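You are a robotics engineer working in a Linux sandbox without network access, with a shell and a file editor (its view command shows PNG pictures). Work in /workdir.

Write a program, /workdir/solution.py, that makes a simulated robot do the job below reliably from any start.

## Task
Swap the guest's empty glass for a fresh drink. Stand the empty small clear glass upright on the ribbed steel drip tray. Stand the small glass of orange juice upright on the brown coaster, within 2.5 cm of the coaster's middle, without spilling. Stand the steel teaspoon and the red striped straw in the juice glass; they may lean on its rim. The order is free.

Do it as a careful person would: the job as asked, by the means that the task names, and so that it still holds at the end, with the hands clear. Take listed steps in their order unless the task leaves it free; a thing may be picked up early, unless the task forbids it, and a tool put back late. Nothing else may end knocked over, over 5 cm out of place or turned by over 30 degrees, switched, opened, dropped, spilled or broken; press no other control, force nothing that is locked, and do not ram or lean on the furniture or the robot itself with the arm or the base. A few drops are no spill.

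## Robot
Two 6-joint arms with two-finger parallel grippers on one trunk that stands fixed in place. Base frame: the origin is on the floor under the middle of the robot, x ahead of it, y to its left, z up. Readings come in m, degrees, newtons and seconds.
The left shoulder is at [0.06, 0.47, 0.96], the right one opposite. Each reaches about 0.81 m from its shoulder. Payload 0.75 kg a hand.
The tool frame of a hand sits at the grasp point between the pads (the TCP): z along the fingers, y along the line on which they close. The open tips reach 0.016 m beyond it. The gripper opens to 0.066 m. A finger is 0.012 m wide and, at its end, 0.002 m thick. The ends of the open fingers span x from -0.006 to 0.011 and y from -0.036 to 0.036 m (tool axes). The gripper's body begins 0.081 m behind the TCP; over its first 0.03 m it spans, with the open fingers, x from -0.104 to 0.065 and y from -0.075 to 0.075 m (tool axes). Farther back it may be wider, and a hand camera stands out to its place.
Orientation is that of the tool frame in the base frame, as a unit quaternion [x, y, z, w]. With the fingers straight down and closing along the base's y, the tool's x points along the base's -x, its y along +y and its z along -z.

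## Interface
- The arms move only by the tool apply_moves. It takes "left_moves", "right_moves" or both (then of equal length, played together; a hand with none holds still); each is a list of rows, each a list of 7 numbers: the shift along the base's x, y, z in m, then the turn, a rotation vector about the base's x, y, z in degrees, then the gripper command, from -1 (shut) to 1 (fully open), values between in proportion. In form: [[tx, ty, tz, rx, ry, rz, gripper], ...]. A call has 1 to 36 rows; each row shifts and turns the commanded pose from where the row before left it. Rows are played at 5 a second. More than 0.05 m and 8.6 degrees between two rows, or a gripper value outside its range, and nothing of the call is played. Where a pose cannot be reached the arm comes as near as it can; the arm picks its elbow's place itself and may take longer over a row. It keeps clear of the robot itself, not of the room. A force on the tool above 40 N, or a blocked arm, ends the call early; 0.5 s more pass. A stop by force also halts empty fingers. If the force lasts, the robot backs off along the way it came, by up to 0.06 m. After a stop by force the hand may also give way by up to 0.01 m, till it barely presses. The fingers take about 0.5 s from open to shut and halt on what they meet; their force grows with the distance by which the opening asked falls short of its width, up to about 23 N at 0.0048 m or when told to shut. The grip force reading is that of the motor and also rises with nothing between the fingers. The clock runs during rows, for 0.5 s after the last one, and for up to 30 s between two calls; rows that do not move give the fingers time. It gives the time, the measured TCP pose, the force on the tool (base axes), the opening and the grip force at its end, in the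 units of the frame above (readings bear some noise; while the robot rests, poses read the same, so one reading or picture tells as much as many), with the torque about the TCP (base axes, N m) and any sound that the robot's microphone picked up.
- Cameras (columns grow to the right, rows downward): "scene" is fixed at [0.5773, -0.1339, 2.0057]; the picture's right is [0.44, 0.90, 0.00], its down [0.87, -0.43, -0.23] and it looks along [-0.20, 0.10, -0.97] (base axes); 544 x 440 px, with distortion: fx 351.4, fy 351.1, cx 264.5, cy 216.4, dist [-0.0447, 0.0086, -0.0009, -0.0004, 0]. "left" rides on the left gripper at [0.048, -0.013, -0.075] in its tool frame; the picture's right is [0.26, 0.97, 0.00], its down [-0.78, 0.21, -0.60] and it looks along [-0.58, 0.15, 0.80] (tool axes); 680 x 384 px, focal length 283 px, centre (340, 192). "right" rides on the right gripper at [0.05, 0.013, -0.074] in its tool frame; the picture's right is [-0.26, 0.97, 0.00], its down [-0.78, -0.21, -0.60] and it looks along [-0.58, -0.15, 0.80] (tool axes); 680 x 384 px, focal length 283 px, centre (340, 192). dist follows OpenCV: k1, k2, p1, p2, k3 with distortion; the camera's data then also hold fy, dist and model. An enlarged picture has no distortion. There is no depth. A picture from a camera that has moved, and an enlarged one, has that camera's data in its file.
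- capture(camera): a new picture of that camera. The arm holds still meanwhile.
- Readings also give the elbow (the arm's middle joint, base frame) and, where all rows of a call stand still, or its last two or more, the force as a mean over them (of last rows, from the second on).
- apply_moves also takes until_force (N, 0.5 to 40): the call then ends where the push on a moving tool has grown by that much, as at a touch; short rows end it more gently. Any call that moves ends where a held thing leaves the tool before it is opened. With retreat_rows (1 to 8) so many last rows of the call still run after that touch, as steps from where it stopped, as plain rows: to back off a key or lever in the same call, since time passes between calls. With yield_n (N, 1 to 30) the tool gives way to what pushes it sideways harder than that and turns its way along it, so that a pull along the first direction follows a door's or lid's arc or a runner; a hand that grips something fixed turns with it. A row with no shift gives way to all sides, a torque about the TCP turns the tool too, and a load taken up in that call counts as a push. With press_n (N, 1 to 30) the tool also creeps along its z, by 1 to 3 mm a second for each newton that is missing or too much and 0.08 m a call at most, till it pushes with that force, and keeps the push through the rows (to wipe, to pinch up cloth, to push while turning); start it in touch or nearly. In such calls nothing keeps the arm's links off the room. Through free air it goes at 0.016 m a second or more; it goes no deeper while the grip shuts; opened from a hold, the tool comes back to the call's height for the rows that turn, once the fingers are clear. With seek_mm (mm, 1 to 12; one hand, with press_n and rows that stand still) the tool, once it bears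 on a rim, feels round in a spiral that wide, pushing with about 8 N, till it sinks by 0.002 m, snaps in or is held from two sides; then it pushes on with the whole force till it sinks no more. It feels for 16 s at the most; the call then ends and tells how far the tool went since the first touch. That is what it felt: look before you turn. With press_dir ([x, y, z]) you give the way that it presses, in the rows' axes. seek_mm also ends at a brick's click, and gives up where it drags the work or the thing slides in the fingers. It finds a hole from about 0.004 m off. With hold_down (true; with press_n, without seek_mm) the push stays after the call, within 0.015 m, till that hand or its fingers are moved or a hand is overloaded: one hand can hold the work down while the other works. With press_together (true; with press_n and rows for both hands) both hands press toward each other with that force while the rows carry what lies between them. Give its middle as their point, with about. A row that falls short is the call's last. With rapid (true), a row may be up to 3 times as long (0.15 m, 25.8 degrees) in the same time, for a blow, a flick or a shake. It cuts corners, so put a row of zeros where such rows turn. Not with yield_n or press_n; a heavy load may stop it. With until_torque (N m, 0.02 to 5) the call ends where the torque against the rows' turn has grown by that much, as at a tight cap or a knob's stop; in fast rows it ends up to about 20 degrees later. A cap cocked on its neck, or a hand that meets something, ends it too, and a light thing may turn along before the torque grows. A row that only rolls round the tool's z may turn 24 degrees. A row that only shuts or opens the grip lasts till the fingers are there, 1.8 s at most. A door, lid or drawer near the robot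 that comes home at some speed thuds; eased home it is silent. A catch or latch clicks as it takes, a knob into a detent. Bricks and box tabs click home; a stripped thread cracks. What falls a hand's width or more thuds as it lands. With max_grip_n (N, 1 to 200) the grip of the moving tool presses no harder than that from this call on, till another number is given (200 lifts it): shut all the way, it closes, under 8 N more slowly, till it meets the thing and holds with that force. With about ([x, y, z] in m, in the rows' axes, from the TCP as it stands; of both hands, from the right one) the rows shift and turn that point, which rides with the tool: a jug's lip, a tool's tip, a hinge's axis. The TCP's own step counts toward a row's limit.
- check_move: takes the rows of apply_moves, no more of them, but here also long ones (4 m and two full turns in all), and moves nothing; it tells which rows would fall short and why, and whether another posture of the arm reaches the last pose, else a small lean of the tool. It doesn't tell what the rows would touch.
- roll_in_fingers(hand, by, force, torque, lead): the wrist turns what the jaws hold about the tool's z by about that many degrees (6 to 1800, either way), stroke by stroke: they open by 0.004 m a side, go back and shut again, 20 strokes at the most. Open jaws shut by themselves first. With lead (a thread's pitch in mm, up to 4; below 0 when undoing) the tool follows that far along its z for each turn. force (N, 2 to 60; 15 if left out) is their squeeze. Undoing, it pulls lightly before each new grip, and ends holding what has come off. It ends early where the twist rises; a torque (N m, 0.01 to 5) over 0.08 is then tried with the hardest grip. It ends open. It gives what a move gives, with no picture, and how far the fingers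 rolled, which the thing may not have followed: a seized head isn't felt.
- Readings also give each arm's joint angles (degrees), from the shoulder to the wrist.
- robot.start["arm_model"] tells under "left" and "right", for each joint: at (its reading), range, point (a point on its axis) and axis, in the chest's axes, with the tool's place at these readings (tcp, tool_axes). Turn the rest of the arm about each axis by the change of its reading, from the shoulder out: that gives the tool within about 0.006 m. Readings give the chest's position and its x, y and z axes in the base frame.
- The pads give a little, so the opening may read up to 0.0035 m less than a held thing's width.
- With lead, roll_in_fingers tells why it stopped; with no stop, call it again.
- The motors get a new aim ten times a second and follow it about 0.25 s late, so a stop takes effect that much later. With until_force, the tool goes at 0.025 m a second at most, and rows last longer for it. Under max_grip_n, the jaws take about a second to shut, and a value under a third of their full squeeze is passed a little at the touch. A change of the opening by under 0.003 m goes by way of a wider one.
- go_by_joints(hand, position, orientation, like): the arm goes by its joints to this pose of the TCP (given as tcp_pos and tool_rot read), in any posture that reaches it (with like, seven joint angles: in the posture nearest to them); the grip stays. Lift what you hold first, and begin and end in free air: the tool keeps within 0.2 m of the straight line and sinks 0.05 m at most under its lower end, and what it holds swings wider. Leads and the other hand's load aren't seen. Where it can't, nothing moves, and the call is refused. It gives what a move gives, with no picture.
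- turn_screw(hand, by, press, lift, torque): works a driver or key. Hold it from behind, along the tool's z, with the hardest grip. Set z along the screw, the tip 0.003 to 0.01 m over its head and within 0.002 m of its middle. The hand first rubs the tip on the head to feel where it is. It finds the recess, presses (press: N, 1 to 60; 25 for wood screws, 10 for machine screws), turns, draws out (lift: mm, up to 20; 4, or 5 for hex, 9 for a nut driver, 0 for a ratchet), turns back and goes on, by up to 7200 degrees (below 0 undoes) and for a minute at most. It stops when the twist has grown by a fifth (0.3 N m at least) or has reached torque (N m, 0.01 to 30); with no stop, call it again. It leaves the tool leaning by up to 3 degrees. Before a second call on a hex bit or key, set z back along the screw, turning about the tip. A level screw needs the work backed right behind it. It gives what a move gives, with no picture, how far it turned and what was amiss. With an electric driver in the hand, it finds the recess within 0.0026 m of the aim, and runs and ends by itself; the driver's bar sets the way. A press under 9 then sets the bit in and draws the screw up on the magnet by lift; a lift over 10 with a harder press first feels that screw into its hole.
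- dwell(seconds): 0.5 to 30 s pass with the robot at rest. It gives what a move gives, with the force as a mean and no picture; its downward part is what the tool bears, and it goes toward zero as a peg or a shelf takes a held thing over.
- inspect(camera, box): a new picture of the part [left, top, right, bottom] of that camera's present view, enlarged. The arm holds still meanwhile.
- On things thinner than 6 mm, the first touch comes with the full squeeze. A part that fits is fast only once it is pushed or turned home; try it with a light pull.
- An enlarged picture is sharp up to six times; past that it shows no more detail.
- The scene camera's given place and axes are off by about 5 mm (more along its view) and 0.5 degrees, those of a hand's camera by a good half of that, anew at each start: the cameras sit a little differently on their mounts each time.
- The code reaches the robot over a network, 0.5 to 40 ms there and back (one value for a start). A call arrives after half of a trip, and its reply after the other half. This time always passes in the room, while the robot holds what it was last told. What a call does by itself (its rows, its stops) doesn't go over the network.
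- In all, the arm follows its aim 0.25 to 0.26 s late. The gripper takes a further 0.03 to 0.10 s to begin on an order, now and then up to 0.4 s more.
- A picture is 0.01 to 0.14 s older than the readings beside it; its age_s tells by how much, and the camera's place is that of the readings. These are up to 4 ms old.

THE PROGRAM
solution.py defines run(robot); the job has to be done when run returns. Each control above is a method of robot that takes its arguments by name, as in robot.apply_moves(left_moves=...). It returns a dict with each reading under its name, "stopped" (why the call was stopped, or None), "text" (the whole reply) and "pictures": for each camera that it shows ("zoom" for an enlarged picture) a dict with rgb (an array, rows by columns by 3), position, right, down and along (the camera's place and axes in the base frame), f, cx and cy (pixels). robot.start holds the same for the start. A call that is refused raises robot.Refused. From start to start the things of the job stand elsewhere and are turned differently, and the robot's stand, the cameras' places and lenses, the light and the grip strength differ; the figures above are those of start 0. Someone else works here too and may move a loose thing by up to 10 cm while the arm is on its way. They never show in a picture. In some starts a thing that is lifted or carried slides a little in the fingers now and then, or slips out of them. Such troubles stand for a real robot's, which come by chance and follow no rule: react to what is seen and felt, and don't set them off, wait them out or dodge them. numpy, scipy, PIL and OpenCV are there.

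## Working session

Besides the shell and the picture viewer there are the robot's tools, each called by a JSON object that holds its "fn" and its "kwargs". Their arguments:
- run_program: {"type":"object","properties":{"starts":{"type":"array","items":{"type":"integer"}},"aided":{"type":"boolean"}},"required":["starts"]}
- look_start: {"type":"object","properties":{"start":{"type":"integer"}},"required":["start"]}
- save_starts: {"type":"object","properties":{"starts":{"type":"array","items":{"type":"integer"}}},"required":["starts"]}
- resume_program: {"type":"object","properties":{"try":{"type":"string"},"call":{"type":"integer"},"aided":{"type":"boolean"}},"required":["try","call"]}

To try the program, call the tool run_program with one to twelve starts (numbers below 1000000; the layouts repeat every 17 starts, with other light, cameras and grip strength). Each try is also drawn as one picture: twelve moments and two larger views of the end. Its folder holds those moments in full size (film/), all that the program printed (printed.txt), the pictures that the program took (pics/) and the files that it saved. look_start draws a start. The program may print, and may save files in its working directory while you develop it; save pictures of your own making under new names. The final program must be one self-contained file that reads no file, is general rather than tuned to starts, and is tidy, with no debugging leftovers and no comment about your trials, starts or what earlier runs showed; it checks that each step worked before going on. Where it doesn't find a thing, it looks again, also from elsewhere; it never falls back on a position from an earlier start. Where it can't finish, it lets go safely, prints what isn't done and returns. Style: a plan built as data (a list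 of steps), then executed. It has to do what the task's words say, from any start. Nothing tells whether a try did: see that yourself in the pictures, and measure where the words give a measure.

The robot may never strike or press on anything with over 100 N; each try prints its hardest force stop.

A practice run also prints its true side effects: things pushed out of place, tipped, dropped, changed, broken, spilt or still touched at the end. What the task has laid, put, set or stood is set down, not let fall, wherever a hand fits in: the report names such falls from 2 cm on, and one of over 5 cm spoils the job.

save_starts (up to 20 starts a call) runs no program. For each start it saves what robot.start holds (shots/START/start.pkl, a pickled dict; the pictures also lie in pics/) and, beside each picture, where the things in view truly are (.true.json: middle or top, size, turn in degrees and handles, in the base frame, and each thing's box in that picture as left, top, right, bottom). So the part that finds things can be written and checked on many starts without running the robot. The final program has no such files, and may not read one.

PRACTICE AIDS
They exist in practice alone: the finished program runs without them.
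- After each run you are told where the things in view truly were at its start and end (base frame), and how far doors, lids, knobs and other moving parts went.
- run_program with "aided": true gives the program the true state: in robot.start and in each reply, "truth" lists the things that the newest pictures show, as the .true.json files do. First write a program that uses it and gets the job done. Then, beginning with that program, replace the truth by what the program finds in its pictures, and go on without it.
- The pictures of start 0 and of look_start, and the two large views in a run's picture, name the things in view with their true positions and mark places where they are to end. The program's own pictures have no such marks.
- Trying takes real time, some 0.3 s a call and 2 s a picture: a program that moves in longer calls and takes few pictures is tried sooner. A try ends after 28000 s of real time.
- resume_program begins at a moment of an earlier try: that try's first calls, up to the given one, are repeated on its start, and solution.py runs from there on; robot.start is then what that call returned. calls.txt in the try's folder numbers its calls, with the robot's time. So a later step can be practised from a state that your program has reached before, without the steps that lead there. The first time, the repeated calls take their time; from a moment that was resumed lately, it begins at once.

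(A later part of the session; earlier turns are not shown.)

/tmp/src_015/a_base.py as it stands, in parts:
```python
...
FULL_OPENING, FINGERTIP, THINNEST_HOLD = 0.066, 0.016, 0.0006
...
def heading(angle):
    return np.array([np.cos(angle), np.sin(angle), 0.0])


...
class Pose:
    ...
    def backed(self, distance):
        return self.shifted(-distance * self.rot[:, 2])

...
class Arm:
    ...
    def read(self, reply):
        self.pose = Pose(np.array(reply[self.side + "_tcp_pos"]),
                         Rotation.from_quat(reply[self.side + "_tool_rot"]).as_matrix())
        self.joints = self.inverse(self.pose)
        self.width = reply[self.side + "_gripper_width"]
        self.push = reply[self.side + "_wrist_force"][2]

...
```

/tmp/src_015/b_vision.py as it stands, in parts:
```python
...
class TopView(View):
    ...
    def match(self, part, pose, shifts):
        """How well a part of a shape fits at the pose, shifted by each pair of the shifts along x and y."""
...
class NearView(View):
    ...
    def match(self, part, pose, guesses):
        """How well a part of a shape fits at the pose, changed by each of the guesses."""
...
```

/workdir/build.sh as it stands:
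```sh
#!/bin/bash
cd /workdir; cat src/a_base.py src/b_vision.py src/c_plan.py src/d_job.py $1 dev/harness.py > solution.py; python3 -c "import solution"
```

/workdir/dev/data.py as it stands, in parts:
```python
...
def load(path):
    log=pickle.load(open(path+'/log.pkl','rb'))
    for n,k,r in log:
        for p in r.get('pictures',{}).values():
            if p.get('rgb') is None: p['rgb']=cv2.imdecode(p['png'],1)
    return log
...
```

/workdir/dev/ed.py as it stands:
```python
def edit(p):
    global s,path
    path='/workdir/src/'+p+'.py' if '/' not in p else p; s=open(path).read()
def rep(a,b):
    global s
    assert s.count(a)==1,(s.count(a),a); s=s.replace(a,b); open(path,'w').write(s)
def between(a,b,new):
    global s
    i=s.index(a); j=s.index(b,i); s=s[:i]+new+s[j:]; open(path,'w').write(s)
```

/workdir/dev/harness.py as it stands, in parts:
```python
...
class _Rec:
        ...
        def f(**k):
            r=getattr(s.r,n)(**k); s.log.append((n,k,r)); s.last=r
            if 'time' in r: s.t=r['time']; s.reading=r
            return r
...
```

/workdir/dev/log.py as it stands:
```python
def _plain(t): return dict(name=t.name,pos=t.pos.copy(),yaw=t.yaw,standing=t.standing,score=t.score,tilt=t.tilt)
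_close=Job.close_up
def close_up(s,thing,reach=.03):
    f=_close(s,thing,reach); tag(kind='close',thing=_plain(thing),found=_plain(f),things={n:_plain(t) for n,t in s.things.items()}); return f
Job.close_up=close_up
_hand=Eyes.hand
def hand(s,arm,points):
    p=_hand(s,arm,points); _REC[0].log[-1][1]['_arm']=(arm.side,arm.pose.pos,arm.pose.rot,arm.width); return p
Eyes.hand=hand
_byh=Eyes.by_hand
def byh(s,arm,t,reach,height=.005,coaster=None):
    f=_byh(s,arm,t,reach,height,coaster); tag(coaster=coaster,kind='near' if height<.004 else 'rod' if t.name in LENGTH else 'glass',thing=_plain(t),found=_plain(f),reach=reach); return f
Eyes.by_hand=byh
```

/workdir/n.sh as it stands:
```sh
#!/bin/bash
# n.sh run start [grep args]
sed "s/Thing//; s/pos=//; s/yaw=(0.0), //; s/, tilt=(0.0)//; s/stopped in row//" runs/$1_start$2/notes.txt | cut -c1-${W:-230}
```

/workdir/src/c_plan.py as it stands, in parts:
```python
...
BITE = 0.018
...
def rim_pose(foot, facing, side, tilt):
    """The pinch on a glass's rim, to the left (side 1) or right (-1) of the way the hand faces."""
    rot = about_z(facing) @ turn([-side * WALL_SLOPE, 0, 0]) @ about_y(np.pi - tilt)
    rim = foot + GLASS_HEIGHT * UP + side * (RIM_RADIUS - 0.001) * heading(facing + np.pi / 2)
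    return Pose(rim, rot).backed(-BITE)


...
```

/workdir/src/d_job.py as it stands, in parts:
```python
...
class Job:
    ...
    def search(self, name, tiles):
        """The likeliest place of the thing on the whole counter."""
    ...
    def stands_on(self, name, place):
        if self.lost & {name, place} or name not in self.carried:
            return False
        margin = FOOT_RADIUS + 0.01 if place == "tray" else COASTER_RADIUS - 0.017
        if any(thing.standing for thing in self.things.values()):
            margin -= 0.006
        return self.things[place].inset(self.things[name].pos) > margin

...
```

```bash
cd /workdir; W=200 ./n.sh 017 131 | grep -v "look " | cut -c1-210; python3 dev/carry.py 017; python3 dev/slide.py 017
```

```text
[23 9s c34] glass empty left side 1 tilt 10 cost 0.1
[25 47s c36] hand ('empty', ([0.375, 0.138, 0.904  ]), yaw=(0.000), score=0.509, tilt=((-0.049), (0.051), 0.0)) tcp [0.366, 0.149, 1.034] miss [-1, 1, -4] w 66.0 | true [0.375, 0.14, 0.949] yaw -90.0 
[28 54s c36] before shut tcp [0.404, 0.16, 0.971] miss [0, -1, -1] w 45.9 | true [0.375, 0.14, 0.949] yaw -90.0 tilt 0 z [0.906, 0.991]
[29 55s c36] shut tcp [0.404, 0.159, 0.972] miss [1, -2, 0] w 3.4 | true [0.379, 0.136, 0.949] yaw -81.0 tilt 0 z [0.906, 0.992]
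[30 57s c37] lifted tcp [0.409, 0.167, 0.999] miss [2, 1, -6] w 3.4 | true [0.385, 0.144, 0.975] yaw -80.0 tilt 2 z [0.93, 1.019]
[31 58s c37] under way tcp [0.427, 0.19, 1.005] miss [0, 0, 0] w 3.4 | true [0.404, 0.165, 0.981] yaw -76.0 tilt 2 z [0.937, 1.026]
[32 59s c37] under way tcp [0.463, 0.233, 1.008] miss [0, 0, 3] w 3.5 | true [0.443, 0.206, 0.984] yaw -69.0 tilt 2 z [0.94, 1.028]
[33 61s c37] under way tcp [0.499, 0.278, 1.005] miss [-1, -1, 0] w 3.5 | true [0.482, 0.248, 0.981] yaw -62.0 tilt 2 z [0.937, 1.025]
[34 62s c37] under way tcp [0.527, 0.311, 1.005] miss [0, 0, 0] w 3.5 | true [0.513, 0.28, 0.981] yaw -57.0 tilt 2 z [0.936, 1.025]
[35 63s c37] under way tcp [0.532, 0.316, 1.005] miss [0, 0, 0] w 3.5 | true [0.517, 0.285, 0.981] yaw -56.0 tilt 2 z [0.936, 1.025]
[35 63s c37] carried tcp [0.532, 0.316, 1.005] miss [0, 0, 0] w 3.5 | true [0.517, 0.285, 0.981] yaw -56.0 tilt 2 z [0.936, 1.025]
[46 71s c37] open tcp [0.53, 0.317, 0.977] miss [-2, 0, 1] w 39.5 | true [0.517, 0.285, 0.954] yaw -55.0 tilt 0 z [0.911, 0.996]
[54 77s c38] glass juice left side -1 tilt 44 cost 2.4
[56 84s c40] hand ('juice', ([ 0.498, -0.028,  0.901]), yaw=(0.000), score=0.685, tilt=((-0.021), (0.043), 0.0)) tcp [0.442, 0.036, 1.025] miss [-1, -1, -5] w 65.7 | true [0.498, -0.028, 0.943] yaw -1
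[59 93s c40] before shut tcp [0.471, -0.052, 0.974] miss [0, 1, 0] w 45.6 | true [0.498, -0.029, 0.943] yaw -159.0 tilt 1 z [0.899, 0.987]
[60 94s c40] shut tcp [0.47, -0.053, 0.975] miss [0, 0, 1] w 8.8 | true [0.495, -0.04, 0.946] yaw -170.0 tilt 9 z [0.897, 0.995]
[61 96s c41] lifted tcp [0.468, -0.051, 0.99] miss [0, -3, -18] w 6.7 | true [0.495, -0.042, 0.957] yaw -175.0 tilt 5 z [0.91, 1.004]
[62 97s c41] under way tcp [0.454, -0.03, 1.006] miss [1, -1, -2] w 6.7 | true [0.481, -0.019, 0.975] yaw -170.0 tilt 7 z [0.926, 1.023]
[63 99s c41] under way tcp [0.429, 0.006, 1.012] miss [0, 0, 4] w 6.7 | true [0.453, 0.021, 0.983] yaw -160.0 tilt 8 z [0.933, 1.033]
[64 100s c41] under way tcp [0.403, 0.047, 1.014] miss [0, 0, 7] w 6.6 | true [0.424, 0.066, 0.987] yaw -149.0 tilt 9 z [0.936, 1.038]
[65 101s c41] under way tcp [0.38, 0.083, 1.014] miss [-1, 0, 6] w 6.7 | true [0.398, 0.105, 0.988] yaw -139.0 tilt 9 z [0.937, 1.039]
[66 102s c41] under way tcp [0.37, 0.101, 1.01] miss [0, 0, 3] w 6.6 | true [0.386, 0.124, 0.986] yaw -135.0 tilt 9 z [0.934, 1.037]
[66 102s c41] carried tcp [0.37, 0.101, 1.01] miss [0, 0, 3] w 6.6 | true [0.386, 0.124, 0.986] yaw -135.0 tilt 9 z [0.934, 1.037]
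[78 112s c41] open tcp [0.37, 0.101, 0.978] miss [0, 0, 1] w 39.7 | true [0.388, 0.118, 0.949] yaw -154.0 tilt 0 z [0.906, 0.991]
[86 119s c42] glass juice left side 1 tilt 10 cost 0.1
[88 126s c44] hand ('juice', ([0.389, 0.115, 0.903]), yaw=(-0.000), score=0.820, tilt=((-0.028), (0.055), 0.0)) tcp [0.382, 0.118, 1.035] miss [-2, -1, -3] w 65.7 | true [0.388, 0.118, 0.949] yaw -154
[91 132s c45] before shut tcp [0.416, 0.136, 0.971] miss [-1, 0, -1] w 45.8 | true [0.388, 0.118, 0.949] yaw -154.0 tilt 0 z [0.906, 0.991]
[92 134s c45] shut tcp [0.416, 0.136, 0.973] miss [-1, -1, 1] w 3.5 | true [0.389, 0.115, 0.949] yaw -150.0 tilt 1 z [0.905, 0.993]
[93 135s c45] lifted tcp [0.415, 0.144, 0.992] miss [2, 1, -8] w 9.5 | true [0.393, 0.127, 0.954] yaw -150.0 tilt 15 z [0.901, 1.007]
[94 136s c45] under way tcp [0.404, 0.16, 0.999] miss [0, 0, 0] w 3.4 | true [0.378, 0.139, 0.966] yaw -149.0 tilt 3 z [0.921, 1.011]
[94 136s c45] carried tcp [0.404, 0.16, 0.999] miss [0, 0, 0] w 3.4 | true [0.378, 0.139, 0.966] yaw -149.0 tilt 3 z [0.921, 1.011]
[101 142s c45] open tcp [0.403, 0.16, 0.983] miss [1, -1, 0] w 40.1 | true [0.379, 0.138, 0.949] yaw -149.0 tilt 0 z [0.906, 0.991]
[109 148s c52] direct 11.5 relayed 3.3 ('spoon', ([ 0.445, -0.14 ,  0.9  ]), yaw=(-0.785), score=0.0, tilt=(0.0, 0.0, 0.0))
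[109 148s c52] rod spoon right flip False pitch -35 roll 0 from 0.095
[112 164s c54] hand ('spoon', ([ 0.534, -0.143,  0.905]), yaw=(2.839), score=0.680, tilt=((0.000), (0.014), 0.0)) tcp [0.529, -0.136, 0.945] miss [-3, -1, -8] w 66.1 | true [0.528, -0.139, 0.907] yaw 
[114 167s c56] hand ('spoon', ([ 0.534, -0.143,  0.897 ]), yaw=(2.839), score=0.621, tilt=((0.034), (0.060), 0.0)) tcp [0.541, -0.147, 0.946] miss [-1, -2, -12] w 66.1 | true [0.528, -0.139, 0.907] ya
[123 175s c56] touched nominal z 0.916 tcp [0.551, -0.149, 0.918] miss [0, 0, 0] w 30.6 | true [0.528, -0.139, 0.907] yaw 163.0 tilt 0 z [0.9, 0.914]
[124 175s c57] near ('spoon', ([ 0.531, -0.139,  0.901]), yaw=(2.833), score=0.655, tilt=((-0.011), (-0.057), 0.0)) off [-0.002  0.003  0.000] tcp [0.551, -0.149, 0.918] miss [0, 0, 0] w 30.6 | true [
[125 178s c57] shut tcp [0.55, -0.149, 0.918] miss [0, 0, 0] w 6.5 | true [0.527, -0.142, 0.907] yaw 163.0 tilt 7 z [0.898, 0.916]
[126 179s c57] lifted tcp [0.552, -0.149, 0.938] miss [1, 0, -8] w 6.5 | true [0.528, -0.142, 0.929] yaw 163.0 tilt 7 z [0.919, 0.939] | mine [0.533, -0.142, 0.928] yaw 162 el 2 footz 0.925
[138 198s c57] laid tcp [0.444, -0.137, 0.911] miss [1, 1, 1] w 30.2 | true [0.458, -0.15, 0.907] yaw -46.0 tilt 18 z [0.896, 0.919]
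[150 214s c60] hand ('juice', ([0.386, 0.138, 0.902]), yaw=(0.000), score=0.766, tilt=((-0.037), (-0.017), 0.0)) tcp [0.403, 0.108, 1.099] miss [1, 4, -10] w 66.1 | true [0.379, 0.138, 0.949] yaw -149
[150 214s c60] rod spoon right flip False pitch 20 roll 0 from 0.096
[153 225s c61] hand ('spoon', ([ 0.460, -0.153,  0.903]), yaw=(-0.839), score=0.563, tilt=((-0.027), (-0.096), 0.0)) tcp [0.419, -0.101, 0.959] miss [-2, -3, 1] w 66.1 | true [0.458, -0.15, 0.907] yaw
[155 227s c63] hand ('spoon', ([ 0.461, -0.154  ,  0.907 ]), yaw=(-0.839), score=0.599, tilt=((0.001), (-0.086), 0.0)) tcp [0.417, -0.105, 0.958] miss [-1, 0, -4] w 66.1 | true [0.458, -0.15, 0.907] y
[163 236s c63] touched nominal z 0.917 tcp [0.441, -0.132, 0.921] miss [0, 0, 0] w 30.3 | true [0.458, -0.15, 0.907] yaw -46.0 tilt 18 z [0.896, 0.919]
[164 236s c64] near ('spoon', ([ 0.465, -0.154,  0.903]), yaw=(-0.834), score=0.592, tilt=((-0.010), (-0.109), 0.0)) off [ 0.003  0.000 -0.000] tcp [0.441, -0.132, 0.921] miss [0, 0, 0] w 30.3 | true 
[165 238s c64] shut tcp [0.442, -0.132, 0.921] miss [0, 0, 0] w 6.4 | true [0.457, -0.15, 0.907] yaw -45.0 tilt 14 z [0.897, 0.918]
[166 239s c64] lifted tcp [0.441, -0.131, 0.945] miss [0, 1, -2] w 6.4 | true [0.457, -0.149, 0.932] yaw -46.0 tilt 13 z [0.921, 0.943] | mine [0.463, -0.156, 0.937] yaw -48 el -4 footz 0.942
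[171 253s c64] entry tcp [0.414, 0.11, 1.106] miss [1, 0, 1] w 6.4 | true [0.408, 0.121, 1.079] yaw 146.0 tilt 77 z [1.008, 1.15] | mine [0.412, 0.122, 1.074] yaw 150 el 68 footz 1.009
[172 253s c64] still ('juice', ([0.421, 0.174, 0.9  ]), score=0.501, tilt=(0.0, 0.0, 0.0)) | true [0.379, 0.138, 0.949] yaw -149.0 tilt 0 z [0.906, 0.991]
[174 257s c64] final tcp [0.402, 0.115, 1.017] miss [-2, -2, 3] w 6.4 | true [0.396, 0.125, 0.987] yaw 148.0 tilt 77 z [0.917, 1.058] | mine [0.4, 0.126, 0.985] yaw 150 el 68 footz 0.920
[175 258s c64] released tcp [0.402, 0.115, 1.015] miss [-2, -2, 1] w 24.6 | true [0.395, 0.131, 0.97] yaw 161.0 tilt 55 z [0.908, 1.033]
[178 268s c64] parked tcp [0.267, -0.647, 1.139] miss [0, -3, 19] w 24.6 | true [0.395, 0.131, 0.97] yaw 161.0 tilt 55 z [0.908, 1.033]
[188 278s c67] hand ('juice', ([0.384, 0.137, 0.906]), yaw=(0.000), score=0.649, tilt=((-0.013), (-0.045), 0.0)) tcp [0.383, 0.061, 1.155] miss [0, 5, -5] w 65.8 | true [0.379, 0.138, 0.949] yaw -149.
[188 278s c67] rod straw right flip False pitch 20 roll 0 from 0.160
[190 286s c69] hand ('straw', ([ 0.532, -0.268,  0.897]), yaw=(0.654), score=0.852, tilt=((-0.036), (0.052), 0.0)) tcp [0.458, -0.327, 0.964] miss [-4, -4, 6] w 65.8 | true [0.53, -0.272, 0.903] yaw -
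[199 295s c69] touched nominal z 0.917 tcp [0.48, -0.308, 0.915] miss [0, 0, 0] w 29.5 | true [0.53, -0.272, 0.903] yaw -144.0 tilt 0 z [0.9, 0.906]
[200 295s c70] near ('straw', ([ 0.531, -0.267,  0.897]), yaw=(0.662), score=0.813, tilt=((-0.033), (0.045), 0.0)) off [-0.      0.000 -0.000] tcp [0.48, -0.308, 0.915] miss [0, 0, 0] w 29.5 | true [0
[201 298s c70] shut tcp [0.481, -0.31, 0.915] miss [1, -2, 0] w 4.5 | true [0.532, -0.275, 0.904] yaw -144.0 tilt 22 z [0.899, 0.908]
[202 300s c70] lifted tcp [0.48, -0.308, 0.945] miss [0, 1, -2] w 4.5 | true [0.53, -0.271, 0.934] yaw -143.0 tilt 21 z [0.928, 0.939] | mine [0.532, -0.267, 0.926] yaw 38 el 4 footz 0.918
[206 311s c70] entry tcp [0.379, 0.059, 1.157] miss [1, 1, -1] w 4.5 | true [0.386, 0.091, 1.098] yaw -84.0 tilt 102 z [1.009, 1.187] | mine [0.393, 0.091, 1.099] yaw 90 el 63 footz 1.011
[207 311s c71] still ('juice', ([0.378, 0.141, 0.906]), score=0.653, tilt=(0.0, 0.0, 0.0)) | true [0.379, 0.138, 0.949] yaw -149.0 tilt 0 z [0.906, 0.991]
[209 314s c71] final tcp [0.377, 0.07, 1.069] miss [0, -1, 2] w 4.5 | true [0.383, 0.101, 1.008] yaw -83.0 tilt 101 z [0.92, 1.097] | mine [0.391, 0.103, 1.011] yaw 91 el 63 footz 0.923
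[210 315s c71] released tcp [0.377, 0.071, 1.068] miss [0, -1, 1] w 24.4 | true [0.377, 0.101, 1.0] yaw -72.0 tilt 97 z [0.916, 1.083]
[212 324s c71] parked tcp [0.267, -0.647, 1.135] miss [0, -4, 15] w 24.4 | true [0.377, 0.101, 0.999] yaw -72.0 tilt 97 z [0.916, 1.083]
017_start120 empty left 1 20 grip z 0.971 (foot 0.906) | lifted +28 miss -5 foot 33 t2 | carried +34 miss 0 foot 40 t4 | ends on 11  reach 0.49,0.17->0.61,0.31
017_start120 juice left -1 36 grip z 0.973 (foot 0.900) | lifted +21 miss -13 foot 19 t10 | carried +36 miss 2 foot 38 t10 | ends on 6  reach 0.41,-0.08->0.45,0.12
017_start120 juice left 1 10 grip z 0.972 (foot 0.906) | lifted +19 miss -10 foot 23 t3 | carried +27 miss -3 foot 30 t3 | ends on 6  reach 0.50,0.16->0.49,0.17
017_start121 empty left 1 10 grip z 0.974 (foot 0.906) | lifted +28 miss -5 foot 32 t4 | carried +32 miss 0 foot 37 t4 | ends on 11  reach 0.48,0.28->0.56,0.49
017_start121 juice left 1 28 grip z 0.973 (foot 0.900) | lifted +21 miss -12 foot 19 t7 | carried +35 miss 2 foot 34 t9 | ends on 6  reach 0.54,0.10->0.49,0.28
017_start123 empty left 1 10 grip z 0.975 (foot 0.906) | lifted +27 miss -6 foot 33 t1 | carried +35 miss 1 foot 40 t1 | ends on 11  reach 0.48,0.18->0.54,0.39
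017_start123 juice left 1 28 grip z 0.973 (foot 0.900) | lifted +22 miss -11 foot 20 t1 | carried +33 miss 0 foot 32 t2 | ends on 6  reach 0.44,0.01->0.48,0.18
017_start124 empty left 1 36 grip z 0.976 (foot 0.906) | lifted +23 miss -10 foot 26 t5 | carried +35 miss 2 foot 38 t5 | ends on 11  reach 0.49,0.01->0.64,0.25
017_start124 juice right 1 28 grip z 0.972 (foot 0.900) | lifted +26 miss -8 foot 18 t5 | carried +38 miss 4 foot 31 t6 | ends on 6  reach 0.55,-0.13->0.42,0.00
017_start125 empty left 1 10 grip z 0.978 (foot 0.906) | lifted +24 miss -8 foot 30 t0 | carried +34 miss 2 foot 40 t1 | ends on 11  reach 0.48,0.13->0.51,0.38
017_start125 juice left 1 36 grip z 0.973 (foot 0.900) | lifted +18 miss -15 foot 16 t1 | carried +36 miss 3 foot 33 t3 | ends on 6  reach 0.45,-0.04->0.50,0.12
017_start127 empty left 1 28 grip z 0.977 (foot 0.906) | lifted +20 miss -14 foot 26 t3 | carried +34 miss 1 foot 17 t6 | ends on 11  reach 0.44,0.01->0.47,0.35
017_start127 juice right 1 20 grip z 0.971 (foot 0.900) | lifted +29 miss -5 foot 28 t2 | carried +33 miss -1 foot 34 t2 | ends on 6  reach 0.37,-0.20->0.38,0.01
017_start129 empty left 1 36 grip z 0.975 (foot 0.906) | lifted +24 miss -9 foot 27 t10 | carried +38 miss 4 foot 44 t12 | ends on 11  reach 0.60,0.17->0.61,0.44
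017_start129 juice right 1 36 grip z 0.975 (foot 0.900) | lifted +23 miss -5 foot 21 t4 | carried +27 miss -1 foot 27 t5 | ends on 0  reach 0.45,-0.05->0.45,0.03
017_start129 juice left 1 36 grip z 0.976 (foot 0.900) | lifted +27 miss -6 foot 24 t5 | carried +38 miss 4 foot 32 t5 | ends on 6  reach 0.51,0.03->0.60,0.16
017_start129 juice left 1 44 grip z 0.982 (foot 0.906) | lifted +14 miss -14 foot 18 t10 | carried +25 miss -3 foot 29 t9 | ends on 6  reach 0.63,0.14->0.62,0.15
017_start130 empty left 1 10 grip z 0.970 (foot 0.906) | lifted +32 miss -2 foot 36 t4 | carried +34 miss 0 foot 36 t4 | ends on 11  reach 0.48,0.28->0.59,0.48
017_start130 juice left 1 36 grip z 0.968 (foot 0.900) | lifted +19 miss -14 foot 16 t5 | carried +38 miss 5 foot 32 t11 | ends on 6  reach 0.61,0.12->0.49,0.28
017_start130 juice left 1 10 grip z 0.971 (foot 0.906) | lifted +21 miss -7 foot 26 t4 | carried +28 miss 0 foot 32 t4 | ends on 6  reach 0.51,0.29->0.48,0.28
017_start131 empty left 1 10 grip z 0.971 (foot 0.906) | lifted +28 miss -6 foot 30 t2 | carried +34 miss 0 foot 36 t2 | ends on 11  reach 0.40,0.16->0.53,0.32
017_start131 juice left -1 44 grip z 0.974 (foot 0.899) | lifted +16 miss -18 foot 10 t5 | carried +36 miss 3 foot 34 t9 | ends on 6  reach 0.47,-0.05->0.37,0.10
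017_start131 juice left 1 10 grip z 0.971 (foot 0.906) | lifted +21 miss -8 foot 1 t15 | carried +28 miss 0 foot 21 t3 | ends on 6  reach 0.42,0.14->0.40,0.16
017_start132 empty left 1 36 grip z 0.977 (foot 0.906) | lifted +19 miss -13 foot 22 t4 | carried +34 miss 2 foot 36 t5 | ends on 11  reach 0.49,-0.02->0.50,0.15
017_start132 juice right 1 28 grip z 0.972 (foot 0.900) | lifted +22 miss -11 foot 21 t2 | carried +38 miss 5 foot 32 t7 | ends on 6  reach 0.53,-0.10->0.44,-0.01
017_start133 empty left 1 28 grip z 0.981 (foot 0.906) | lifted +23 miss -9 foot 29 t2 | carried +36 miss 4 foot 41 t4 | ends on 11  reach 0.43,-0.01->0.53,0.27
017_start133 juice right 1 20 grip z 0.970 (foot 0.900) | lifted +25 miss -9 foot 25 t1 | carried +39 miss 6 foot 39 t1 | ends on 6  reach 0.49,-0.10->0.38,-0.01
017_start134 empty left -1 36 grip z 0.979 (foot 0.906) | lifted +23 miss -9 foot 24 t3 | carried +34 miss 2 foot 35 t2 | ends on 11  reach 0.43,-0.03->0.47,0.16
017_start134 juice right 1 28 grip z 0.972 (foot 0.900) | lifted +25 miss -9 foot 24 t9 | carried +33 miss -1 foot 32 t10 | ends on 6  reach 0.49,-0.10->0.43,0.01
017_start120 98 dz -1 shift 1 w 4.4->4.1 tilt 0->3 foot 0.923 grip 28.0
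017_start124 31 dz -1 shift 1 w 6.6->6.1 tilt 6->5 foot 0.926 grip 26.0
017_start124 61 dz -3 shift 4 w 5.3->5.4 tilt 2->5 foot 0.918 grip 25.9
017_start125 62 dz -0 shift 2 w 6.2->5.8 tilt 2->1 foot 0.916 grip 33.4
017_start127 31 dz -18 shift 20 w 5.2->3.8 tilt 3->5 foot 0.916 grip 21.6
017_start129 94 dz -0 shift 3 w 5.4->5.1 tilt 5->5 foot 0.926 grip 33.1
017_start130 63 dz -1 shift 5 w 6.7->6.3 tilt 5->9 foot 0.927 grip 32.7
017_start130 64 dz 1 shift 1 w 6.3->5.4 tilt 9->10 foot 0.932 grip 32.8
017_start131 94 dz 5 shift 8 w 9.5->3.4 tilt 15->3 foot 0.921 grip 30.2
017_start132 33 dz -1 shift 3 w 7.4->6.4 tilt 4->4 foot 0.922 grip 33.2
017_start132 65 dz -1 shift 4 w 5.2->4.5 tilt 3->7 foot 0.931 grip 33.4
017_start134 33 dz -2 shift 3 w 6.2->5.8 tilt 1->3 foot 0.924 grip 30.9
30 holds 307.0000000000003 s aloft
```

View /workdir/runs/017_start131/film.png

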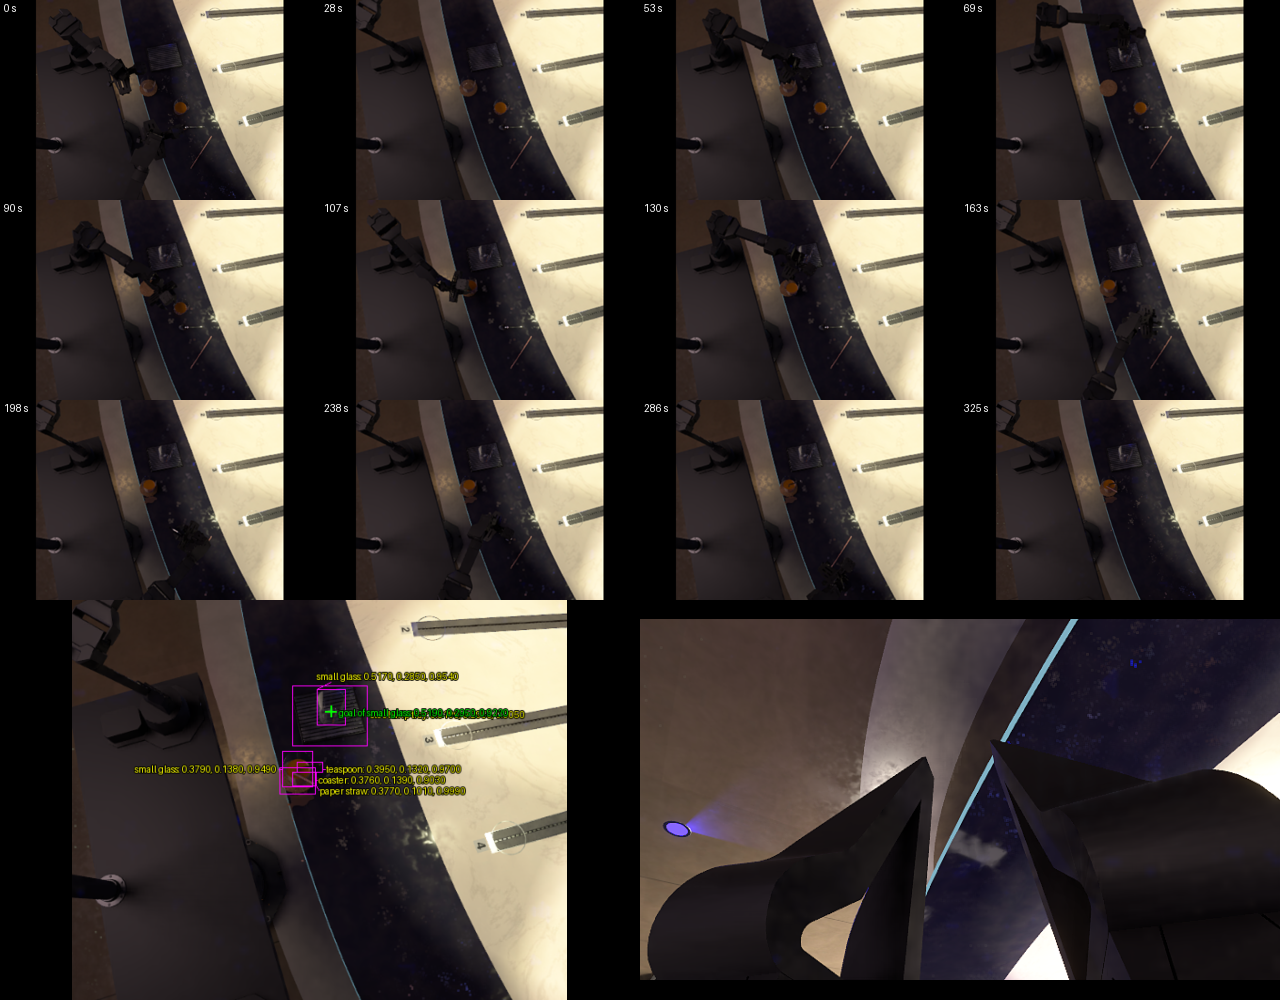

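```bash
cd /workdir; cat > dev/shut.py <<'E'
import re,sys,glob,pickle,numpy as np
from scipy.spatial.transform import Rotation as R
rows=[]
for run in sys.argv[1:]:
    for d in sorted(glob.glob(f'runs/{run}_start*')):
        L=open(d+'/notes.txt').read().splitlines(); G=None; cur={}; base={}
        for l in L:
            m=re.search(r"look Thing\('(coaster|tray)'.*true \[([^\]]*)\]",l)
            if m: base[m.group(1)]=np.array(eval(m.group(2)))
            m=re.search(r'\] glass (\w+) (\w+) side (-?\d) tilt (\d+)',l)
            if m: cur={'what':m.groups()}
            m=re.match(r'\[(\d+) .*?\] (before shut|shut|lifted|carried|open) tcp \[([^\]]*)\].* w ([\d.]+).*true \[([^\]]*)\] yaw (\S+) tilt (\d+) z \[([^,]*),',l)
            if m and 'what' in cur:
                if G is None: G=pickle.load(open(d+'/log.pkl','rb'))
                r=G[int(m.group(1))][2]; rot=R.from_quat(r[cur['what'][1]+'_tool_rot']).as_matrix()
                side=int(cur['what'][2]); f=-rot[:,0]*[1,1,0]+rot[:,2]*[1,1,0]; f/=np.linalg.norm(f); s=side*np.array([-f[1],f[0],0])
                B=np.array([f,s,[0,0,1]])
                cur[m.group(2)]=dict(c=np.array(eval(m.group(5))),p=np.array(eval(m.group(3))),B=B,t=int(m.group(7)),w=float(m.group(4)),z=float(m.group(8)))
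                if m.group(2)=='open' and len(cur)==6:
                    rel=lambda k:1e3*cur[k]['B']@(cur[k]['c']-cur[k]['p'])
                    goal=base['coaster' if cur['what'][0]=='juice' else 'tray']; e=1e3*cur['open']['B']@(cur['open']['c']-goal)
                    if cur['open']['z']>.903: rows.append((run>='017',int(cur['what'][3]),cur['what'][0]=='juice',side,*rel('before shut')[:2],*(rel('shut')-rel('before shut'))[:2],*(rel('open')-rel('before shut'))[:2],*e[:2],cur['carried']['t'],cur['shut']['w']))
                    cur={}
A=np.array(rows,float); np.set_printoptions(precision=0,suppress=True,linewidth=200)
print('deep tilt n | before f,s | shut f,s | open f,s | err f,s | tilt w')
for deep in (0,1):
  for t in (10,20,28,36,44):
    a=A[(A[:,0]==deep)&(A[:,1]==t)]
    if len(a): print(deep,t,len(a),a[:,4:].mean(0),'sd',a[:,4:].std(0))
for a in A[(A[:,0]==1)&(A[:,2]==1)]: print(a[1:])
E
python3 dev/shut.py 012 013 014 015 017
```

```text
deep tilt n | before f,s | shut f,s | open f,s | err f,s | tilt w
0 10 24 [  2. -38.   1.   1.   1.   1.   5.  -1.   2.   3.] sd [4. 4. 4. 3. 4. 4. 6. 8. 1. 1.]
0 20 18 [ -1. -35.   2.  -0.   4.  -2.   6.  -3.   3.   4.] sd [3. 3. 4. 2. 5. 4. 8. 6. 2. 1.]
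0 28 23 [ -2. -36.   4.  -1.   5.  -6.   7.  -6.   4.   4.] sd [5. 4. 5. 3. 6. 5. 6. 8. 3. 1.]
0 36 36 [ -6. -34.   6.  -0.   9.  -4.  10.  -1.   6.   5.] sd [ 4.  7.  4.  4.  6.  6.  7. 14.  3.  1.]
0 44 10 [ -5. -40.   3.   0.   8.  -1.  10.  -4.   5.   6.] sd [ 7.  5.  4.  3.  8.  6.  7. 12.  2.  1.]
1 10 8 [ -1. -36.   3.   1.   3.   0.   3.  -1.   3.   3.] sd [2. 3. 2. 2. 3. 3. 3. 8. 1. 1.]
1 20 3 [ -5. -36.   3.  -1.   4.  -2.   2.  -4.   2.   5.] sd [1. 2. 3. 1. 2. 1. 3. 2. 1. 0.]
1 28 7 [ -6. -33.   5.  -0.   8.  -7.  10.  -6.   6.   5.] sd [3. 3. 4. 1. 7. 4. 5. 6. 3. 0.]
1 36 8 [-11. -35.   9.   4.  12.   1.  16.  -1.   7.   6.] sd [3. 5. 4. 3. 6. 7. 4. 8. 4. 1.]
1 44 2 [-14. -31.  10.   4.  16.   3.  17.   5.   9.   8.] sd [2. 3. 1. 1. 4. 8. 4. 9. 0. 1.]
[ 36.   1.  -1.  -7. -31.  11.   1.  12.  -2.  15.  -1.  10.   6.]
[ 10.   1.   1.  -0. -40.   3.   4.   3.   4.   1.   7.   3.   4.]
[ 28.   1.   1.  -9. -30.   9.   1.  10. -12.  15. -11.   9.   5.]
[ 28.   1.   1.  -6. -32.   4.   0.   5.  -3.   7.  -3.   2.   6.]
[ 28.   1.   1.  -2. -39.  -3.  -1.  -4.  -1.   0.   7.   6.   5.]
[ 36.   1.   1. -14. -44.   9.   8.  13.  10.  13.   7.   3.   6.]
[ 20.   1.   1.  -5. -36.  -1.  -1.   2.  -1.   0.  -1.   2.   5.]
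[ 36.   1.   1. -14. -29.  14.   4.  19.  -0.  19.  -7.   5.   5.]
[ 44.   1.   1. -16. -28.  11.   3.  13.  -5.  13.  -5.   9.   7.]
[ 36.   1.   1. -14. -38.  12.   7.  22.  11.  22.  14.  11.   7.]
[ 10.   1.   1.  -1. -41.   4.   5.   6.   3.   4.   0.   4.   4.]
[ 44.   1.  -1. -11. -34.   8.   6.  20.  10.  21.  14.   9.   9.]
[ 10.   1.   1.  -3. -33.   3.  -1.   5.   1.   3.   1.   3.   4.]
[ 28.   1.   1.  -9. -37.   7.  -1.  16.  -6.  18.  -4.   7.   5.]
[ 20.   1.   1.  -7. -33.   4.  -2.   5.  -4.   6.  -5.   1.   5.]
[ 28.   1.   1.  -6. -34.   8.  -1.  12. -10.  12. -10.  10.   5.]
```

```bash
cd /workdir; cat > /tmp/rel.py <<'E'
import re,sys,glob,numpy as np
E=[];F=[]
for d in sorted(glob.glob('runs/01[3457]_start*')):
    c=None; first=None
    for l in open(d+'/notes.txt'):
        m=re.search(r"look Thing\('(coaster|juice)', pos=\(\[([^\]]*)\].*true \[([^\]]*)\]",l)
        if not m: continue
        p,t=np.array(eval(m.group(2)))[:2],np.array(eval(m.group(3)))[:2]
        if m.group(1)=='coaster': c=p,t
        elif np.linalg.norm(t-c[1])<.03:
            E.append((1e3*np.linalg.norm(p-c[0]),1e3*np.linalg.norm(t-c[1]),d[5:]))
            if np.linalg.norm(p-c[0])<.017:
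                if first is None: first=t-c[1]
                last=t-c[1]
    if first is not None: F.append(1e3*np.linalg.norm(last-first))
e=np.array([a-b for a,b,_ in E]); print(len(e),e.mean(),e.std(),np.sort(e)[:5],np.sort(e)[-5:])
print(np.sort(F)[-8:])
print([(round(a),round(b),d) for a,b,d in E if b>16])
E
python3 /tmp/rel.py
```

```text
210 -0.05999272536020799 1.441046679018376 [-4.99914524 -3.85483108 -3.16168763 -3.05792239 -3.05792239] [2.79942898 2.79942898 3.42791586 3.60555128 5.        ]
[ 1.          1.          1.          1.          1.          1.41421356
  1.41421356 16.64331698]
[(31, 30, '013_start78'), (23, 23, '013_start78'), (20, 19, '013_start79'), (18, 19, '013_start83'), (19, 17, '013_start95'), (19, 16, '013_start95'), (17, 17, '014_start96'), (17, 17, '014_start96'), (16, 18, '017_start121'), (16, 18, '017_start121'), (16, 18, '017_start121'), (15, 18, '017_start121'), (19, 19, '017_start129'), (27, 25, '017_start130'), (26, 25, '017_start131'), (16, 17, '017_start132'), (15, 17, '017_start132'), (14, 17, '017_start132')]
```

```bash
cd /workdir; python3 - <<'E'
exec(open('/workdir/dev/ed.py').read())
edit('c_plan')
rep('''    """The pinch on a glass's rim, to the left (side 1) or right (-1) of the way the hand faces."""
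''','''    """The pinch on a glass's rim, to the left (side 1) or right (-1) of the way the hand faces.

    Tilted fingers cross the glass's widest point halfway down their length inside it.
    """
''')
rep("    return Pose(rim, rot).backed(-BITE)","    return Pose(rim - (BITE + FINGERTIP) / 2 * np.tan(tilt) * heading(facing), rot).backed(-BITE)")
edit('d_job')
rep("COASTER_RADIUS - 0.017","COASTER_RADIUS - 0.019"); rep("margin -= 0.006","margin -= 0.004")
E
(python3 dev/chain.py 0 0,1,2,3,4,5,6,7,8 > /tmp/a.txt 2>&1 &); python3 dev/chain.py 0 9,10,11,12,13,14,15,16 > /tmp/b.txt 2>&1; sleep 8; cat /tmp/a.txt /tmp/b.txt | sed 's/| spoon.*//; s/| direct.*//'; ./build.sh dev/log.py
```

```text
0 0 empty left side 1 tilt 10 cost 0.4 | juice left side 1 tilt 28 cost 0.8 
1 0 empty left side -1 tilt 20 cost 0.6 | juice left side 1 tilt 36 cost 1.7 
2 0 empty left side 1 tilt 10 cost 0.1 | juice left side -1 tilt 28 cost 0.8 
3 0 empty left side 1 tilt 10 cost 0.1 | juice left side 1 tilt 10 cost 0.1 
4 0 empty left side 1 tilt 10 cost 0.1 | juice left side 1 tilt 28 cost 0.8 
9 0 empty left side 1 tilt 10 cost 0.1 | juice left side 1 tilt 28 cost 0.9 
10 0 empty left side -1 tilt 28 cost 1.0 | juice left side -1 tilt 44 cost 2.8 
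11 0 empty left side -1 tilt 20 cost 0.4 | juice left side 1 tilt 36 cost 1.7 
12 0 empty left side 1 tilt 10 cost 0.1 | juice left side 1 tilt 44 cost 2.2 
13 0 empty left side 1 tilt 36 cost 1.7 | juice right side 1 tilt 28 cost 0.8 
14 0 empty left side 1 tilt 28 cost 0.9 | juice right side -1 tilt 20 cost 0.4 
15 0 empty left side 1 tilt 28 cost 1.1 | juice right side 1 tilt 28 cost 0.9 
16 0 empty left side 1 tilt 10 cost 0.1 | juice left side 1 tilt 20 cost 0.6 
```

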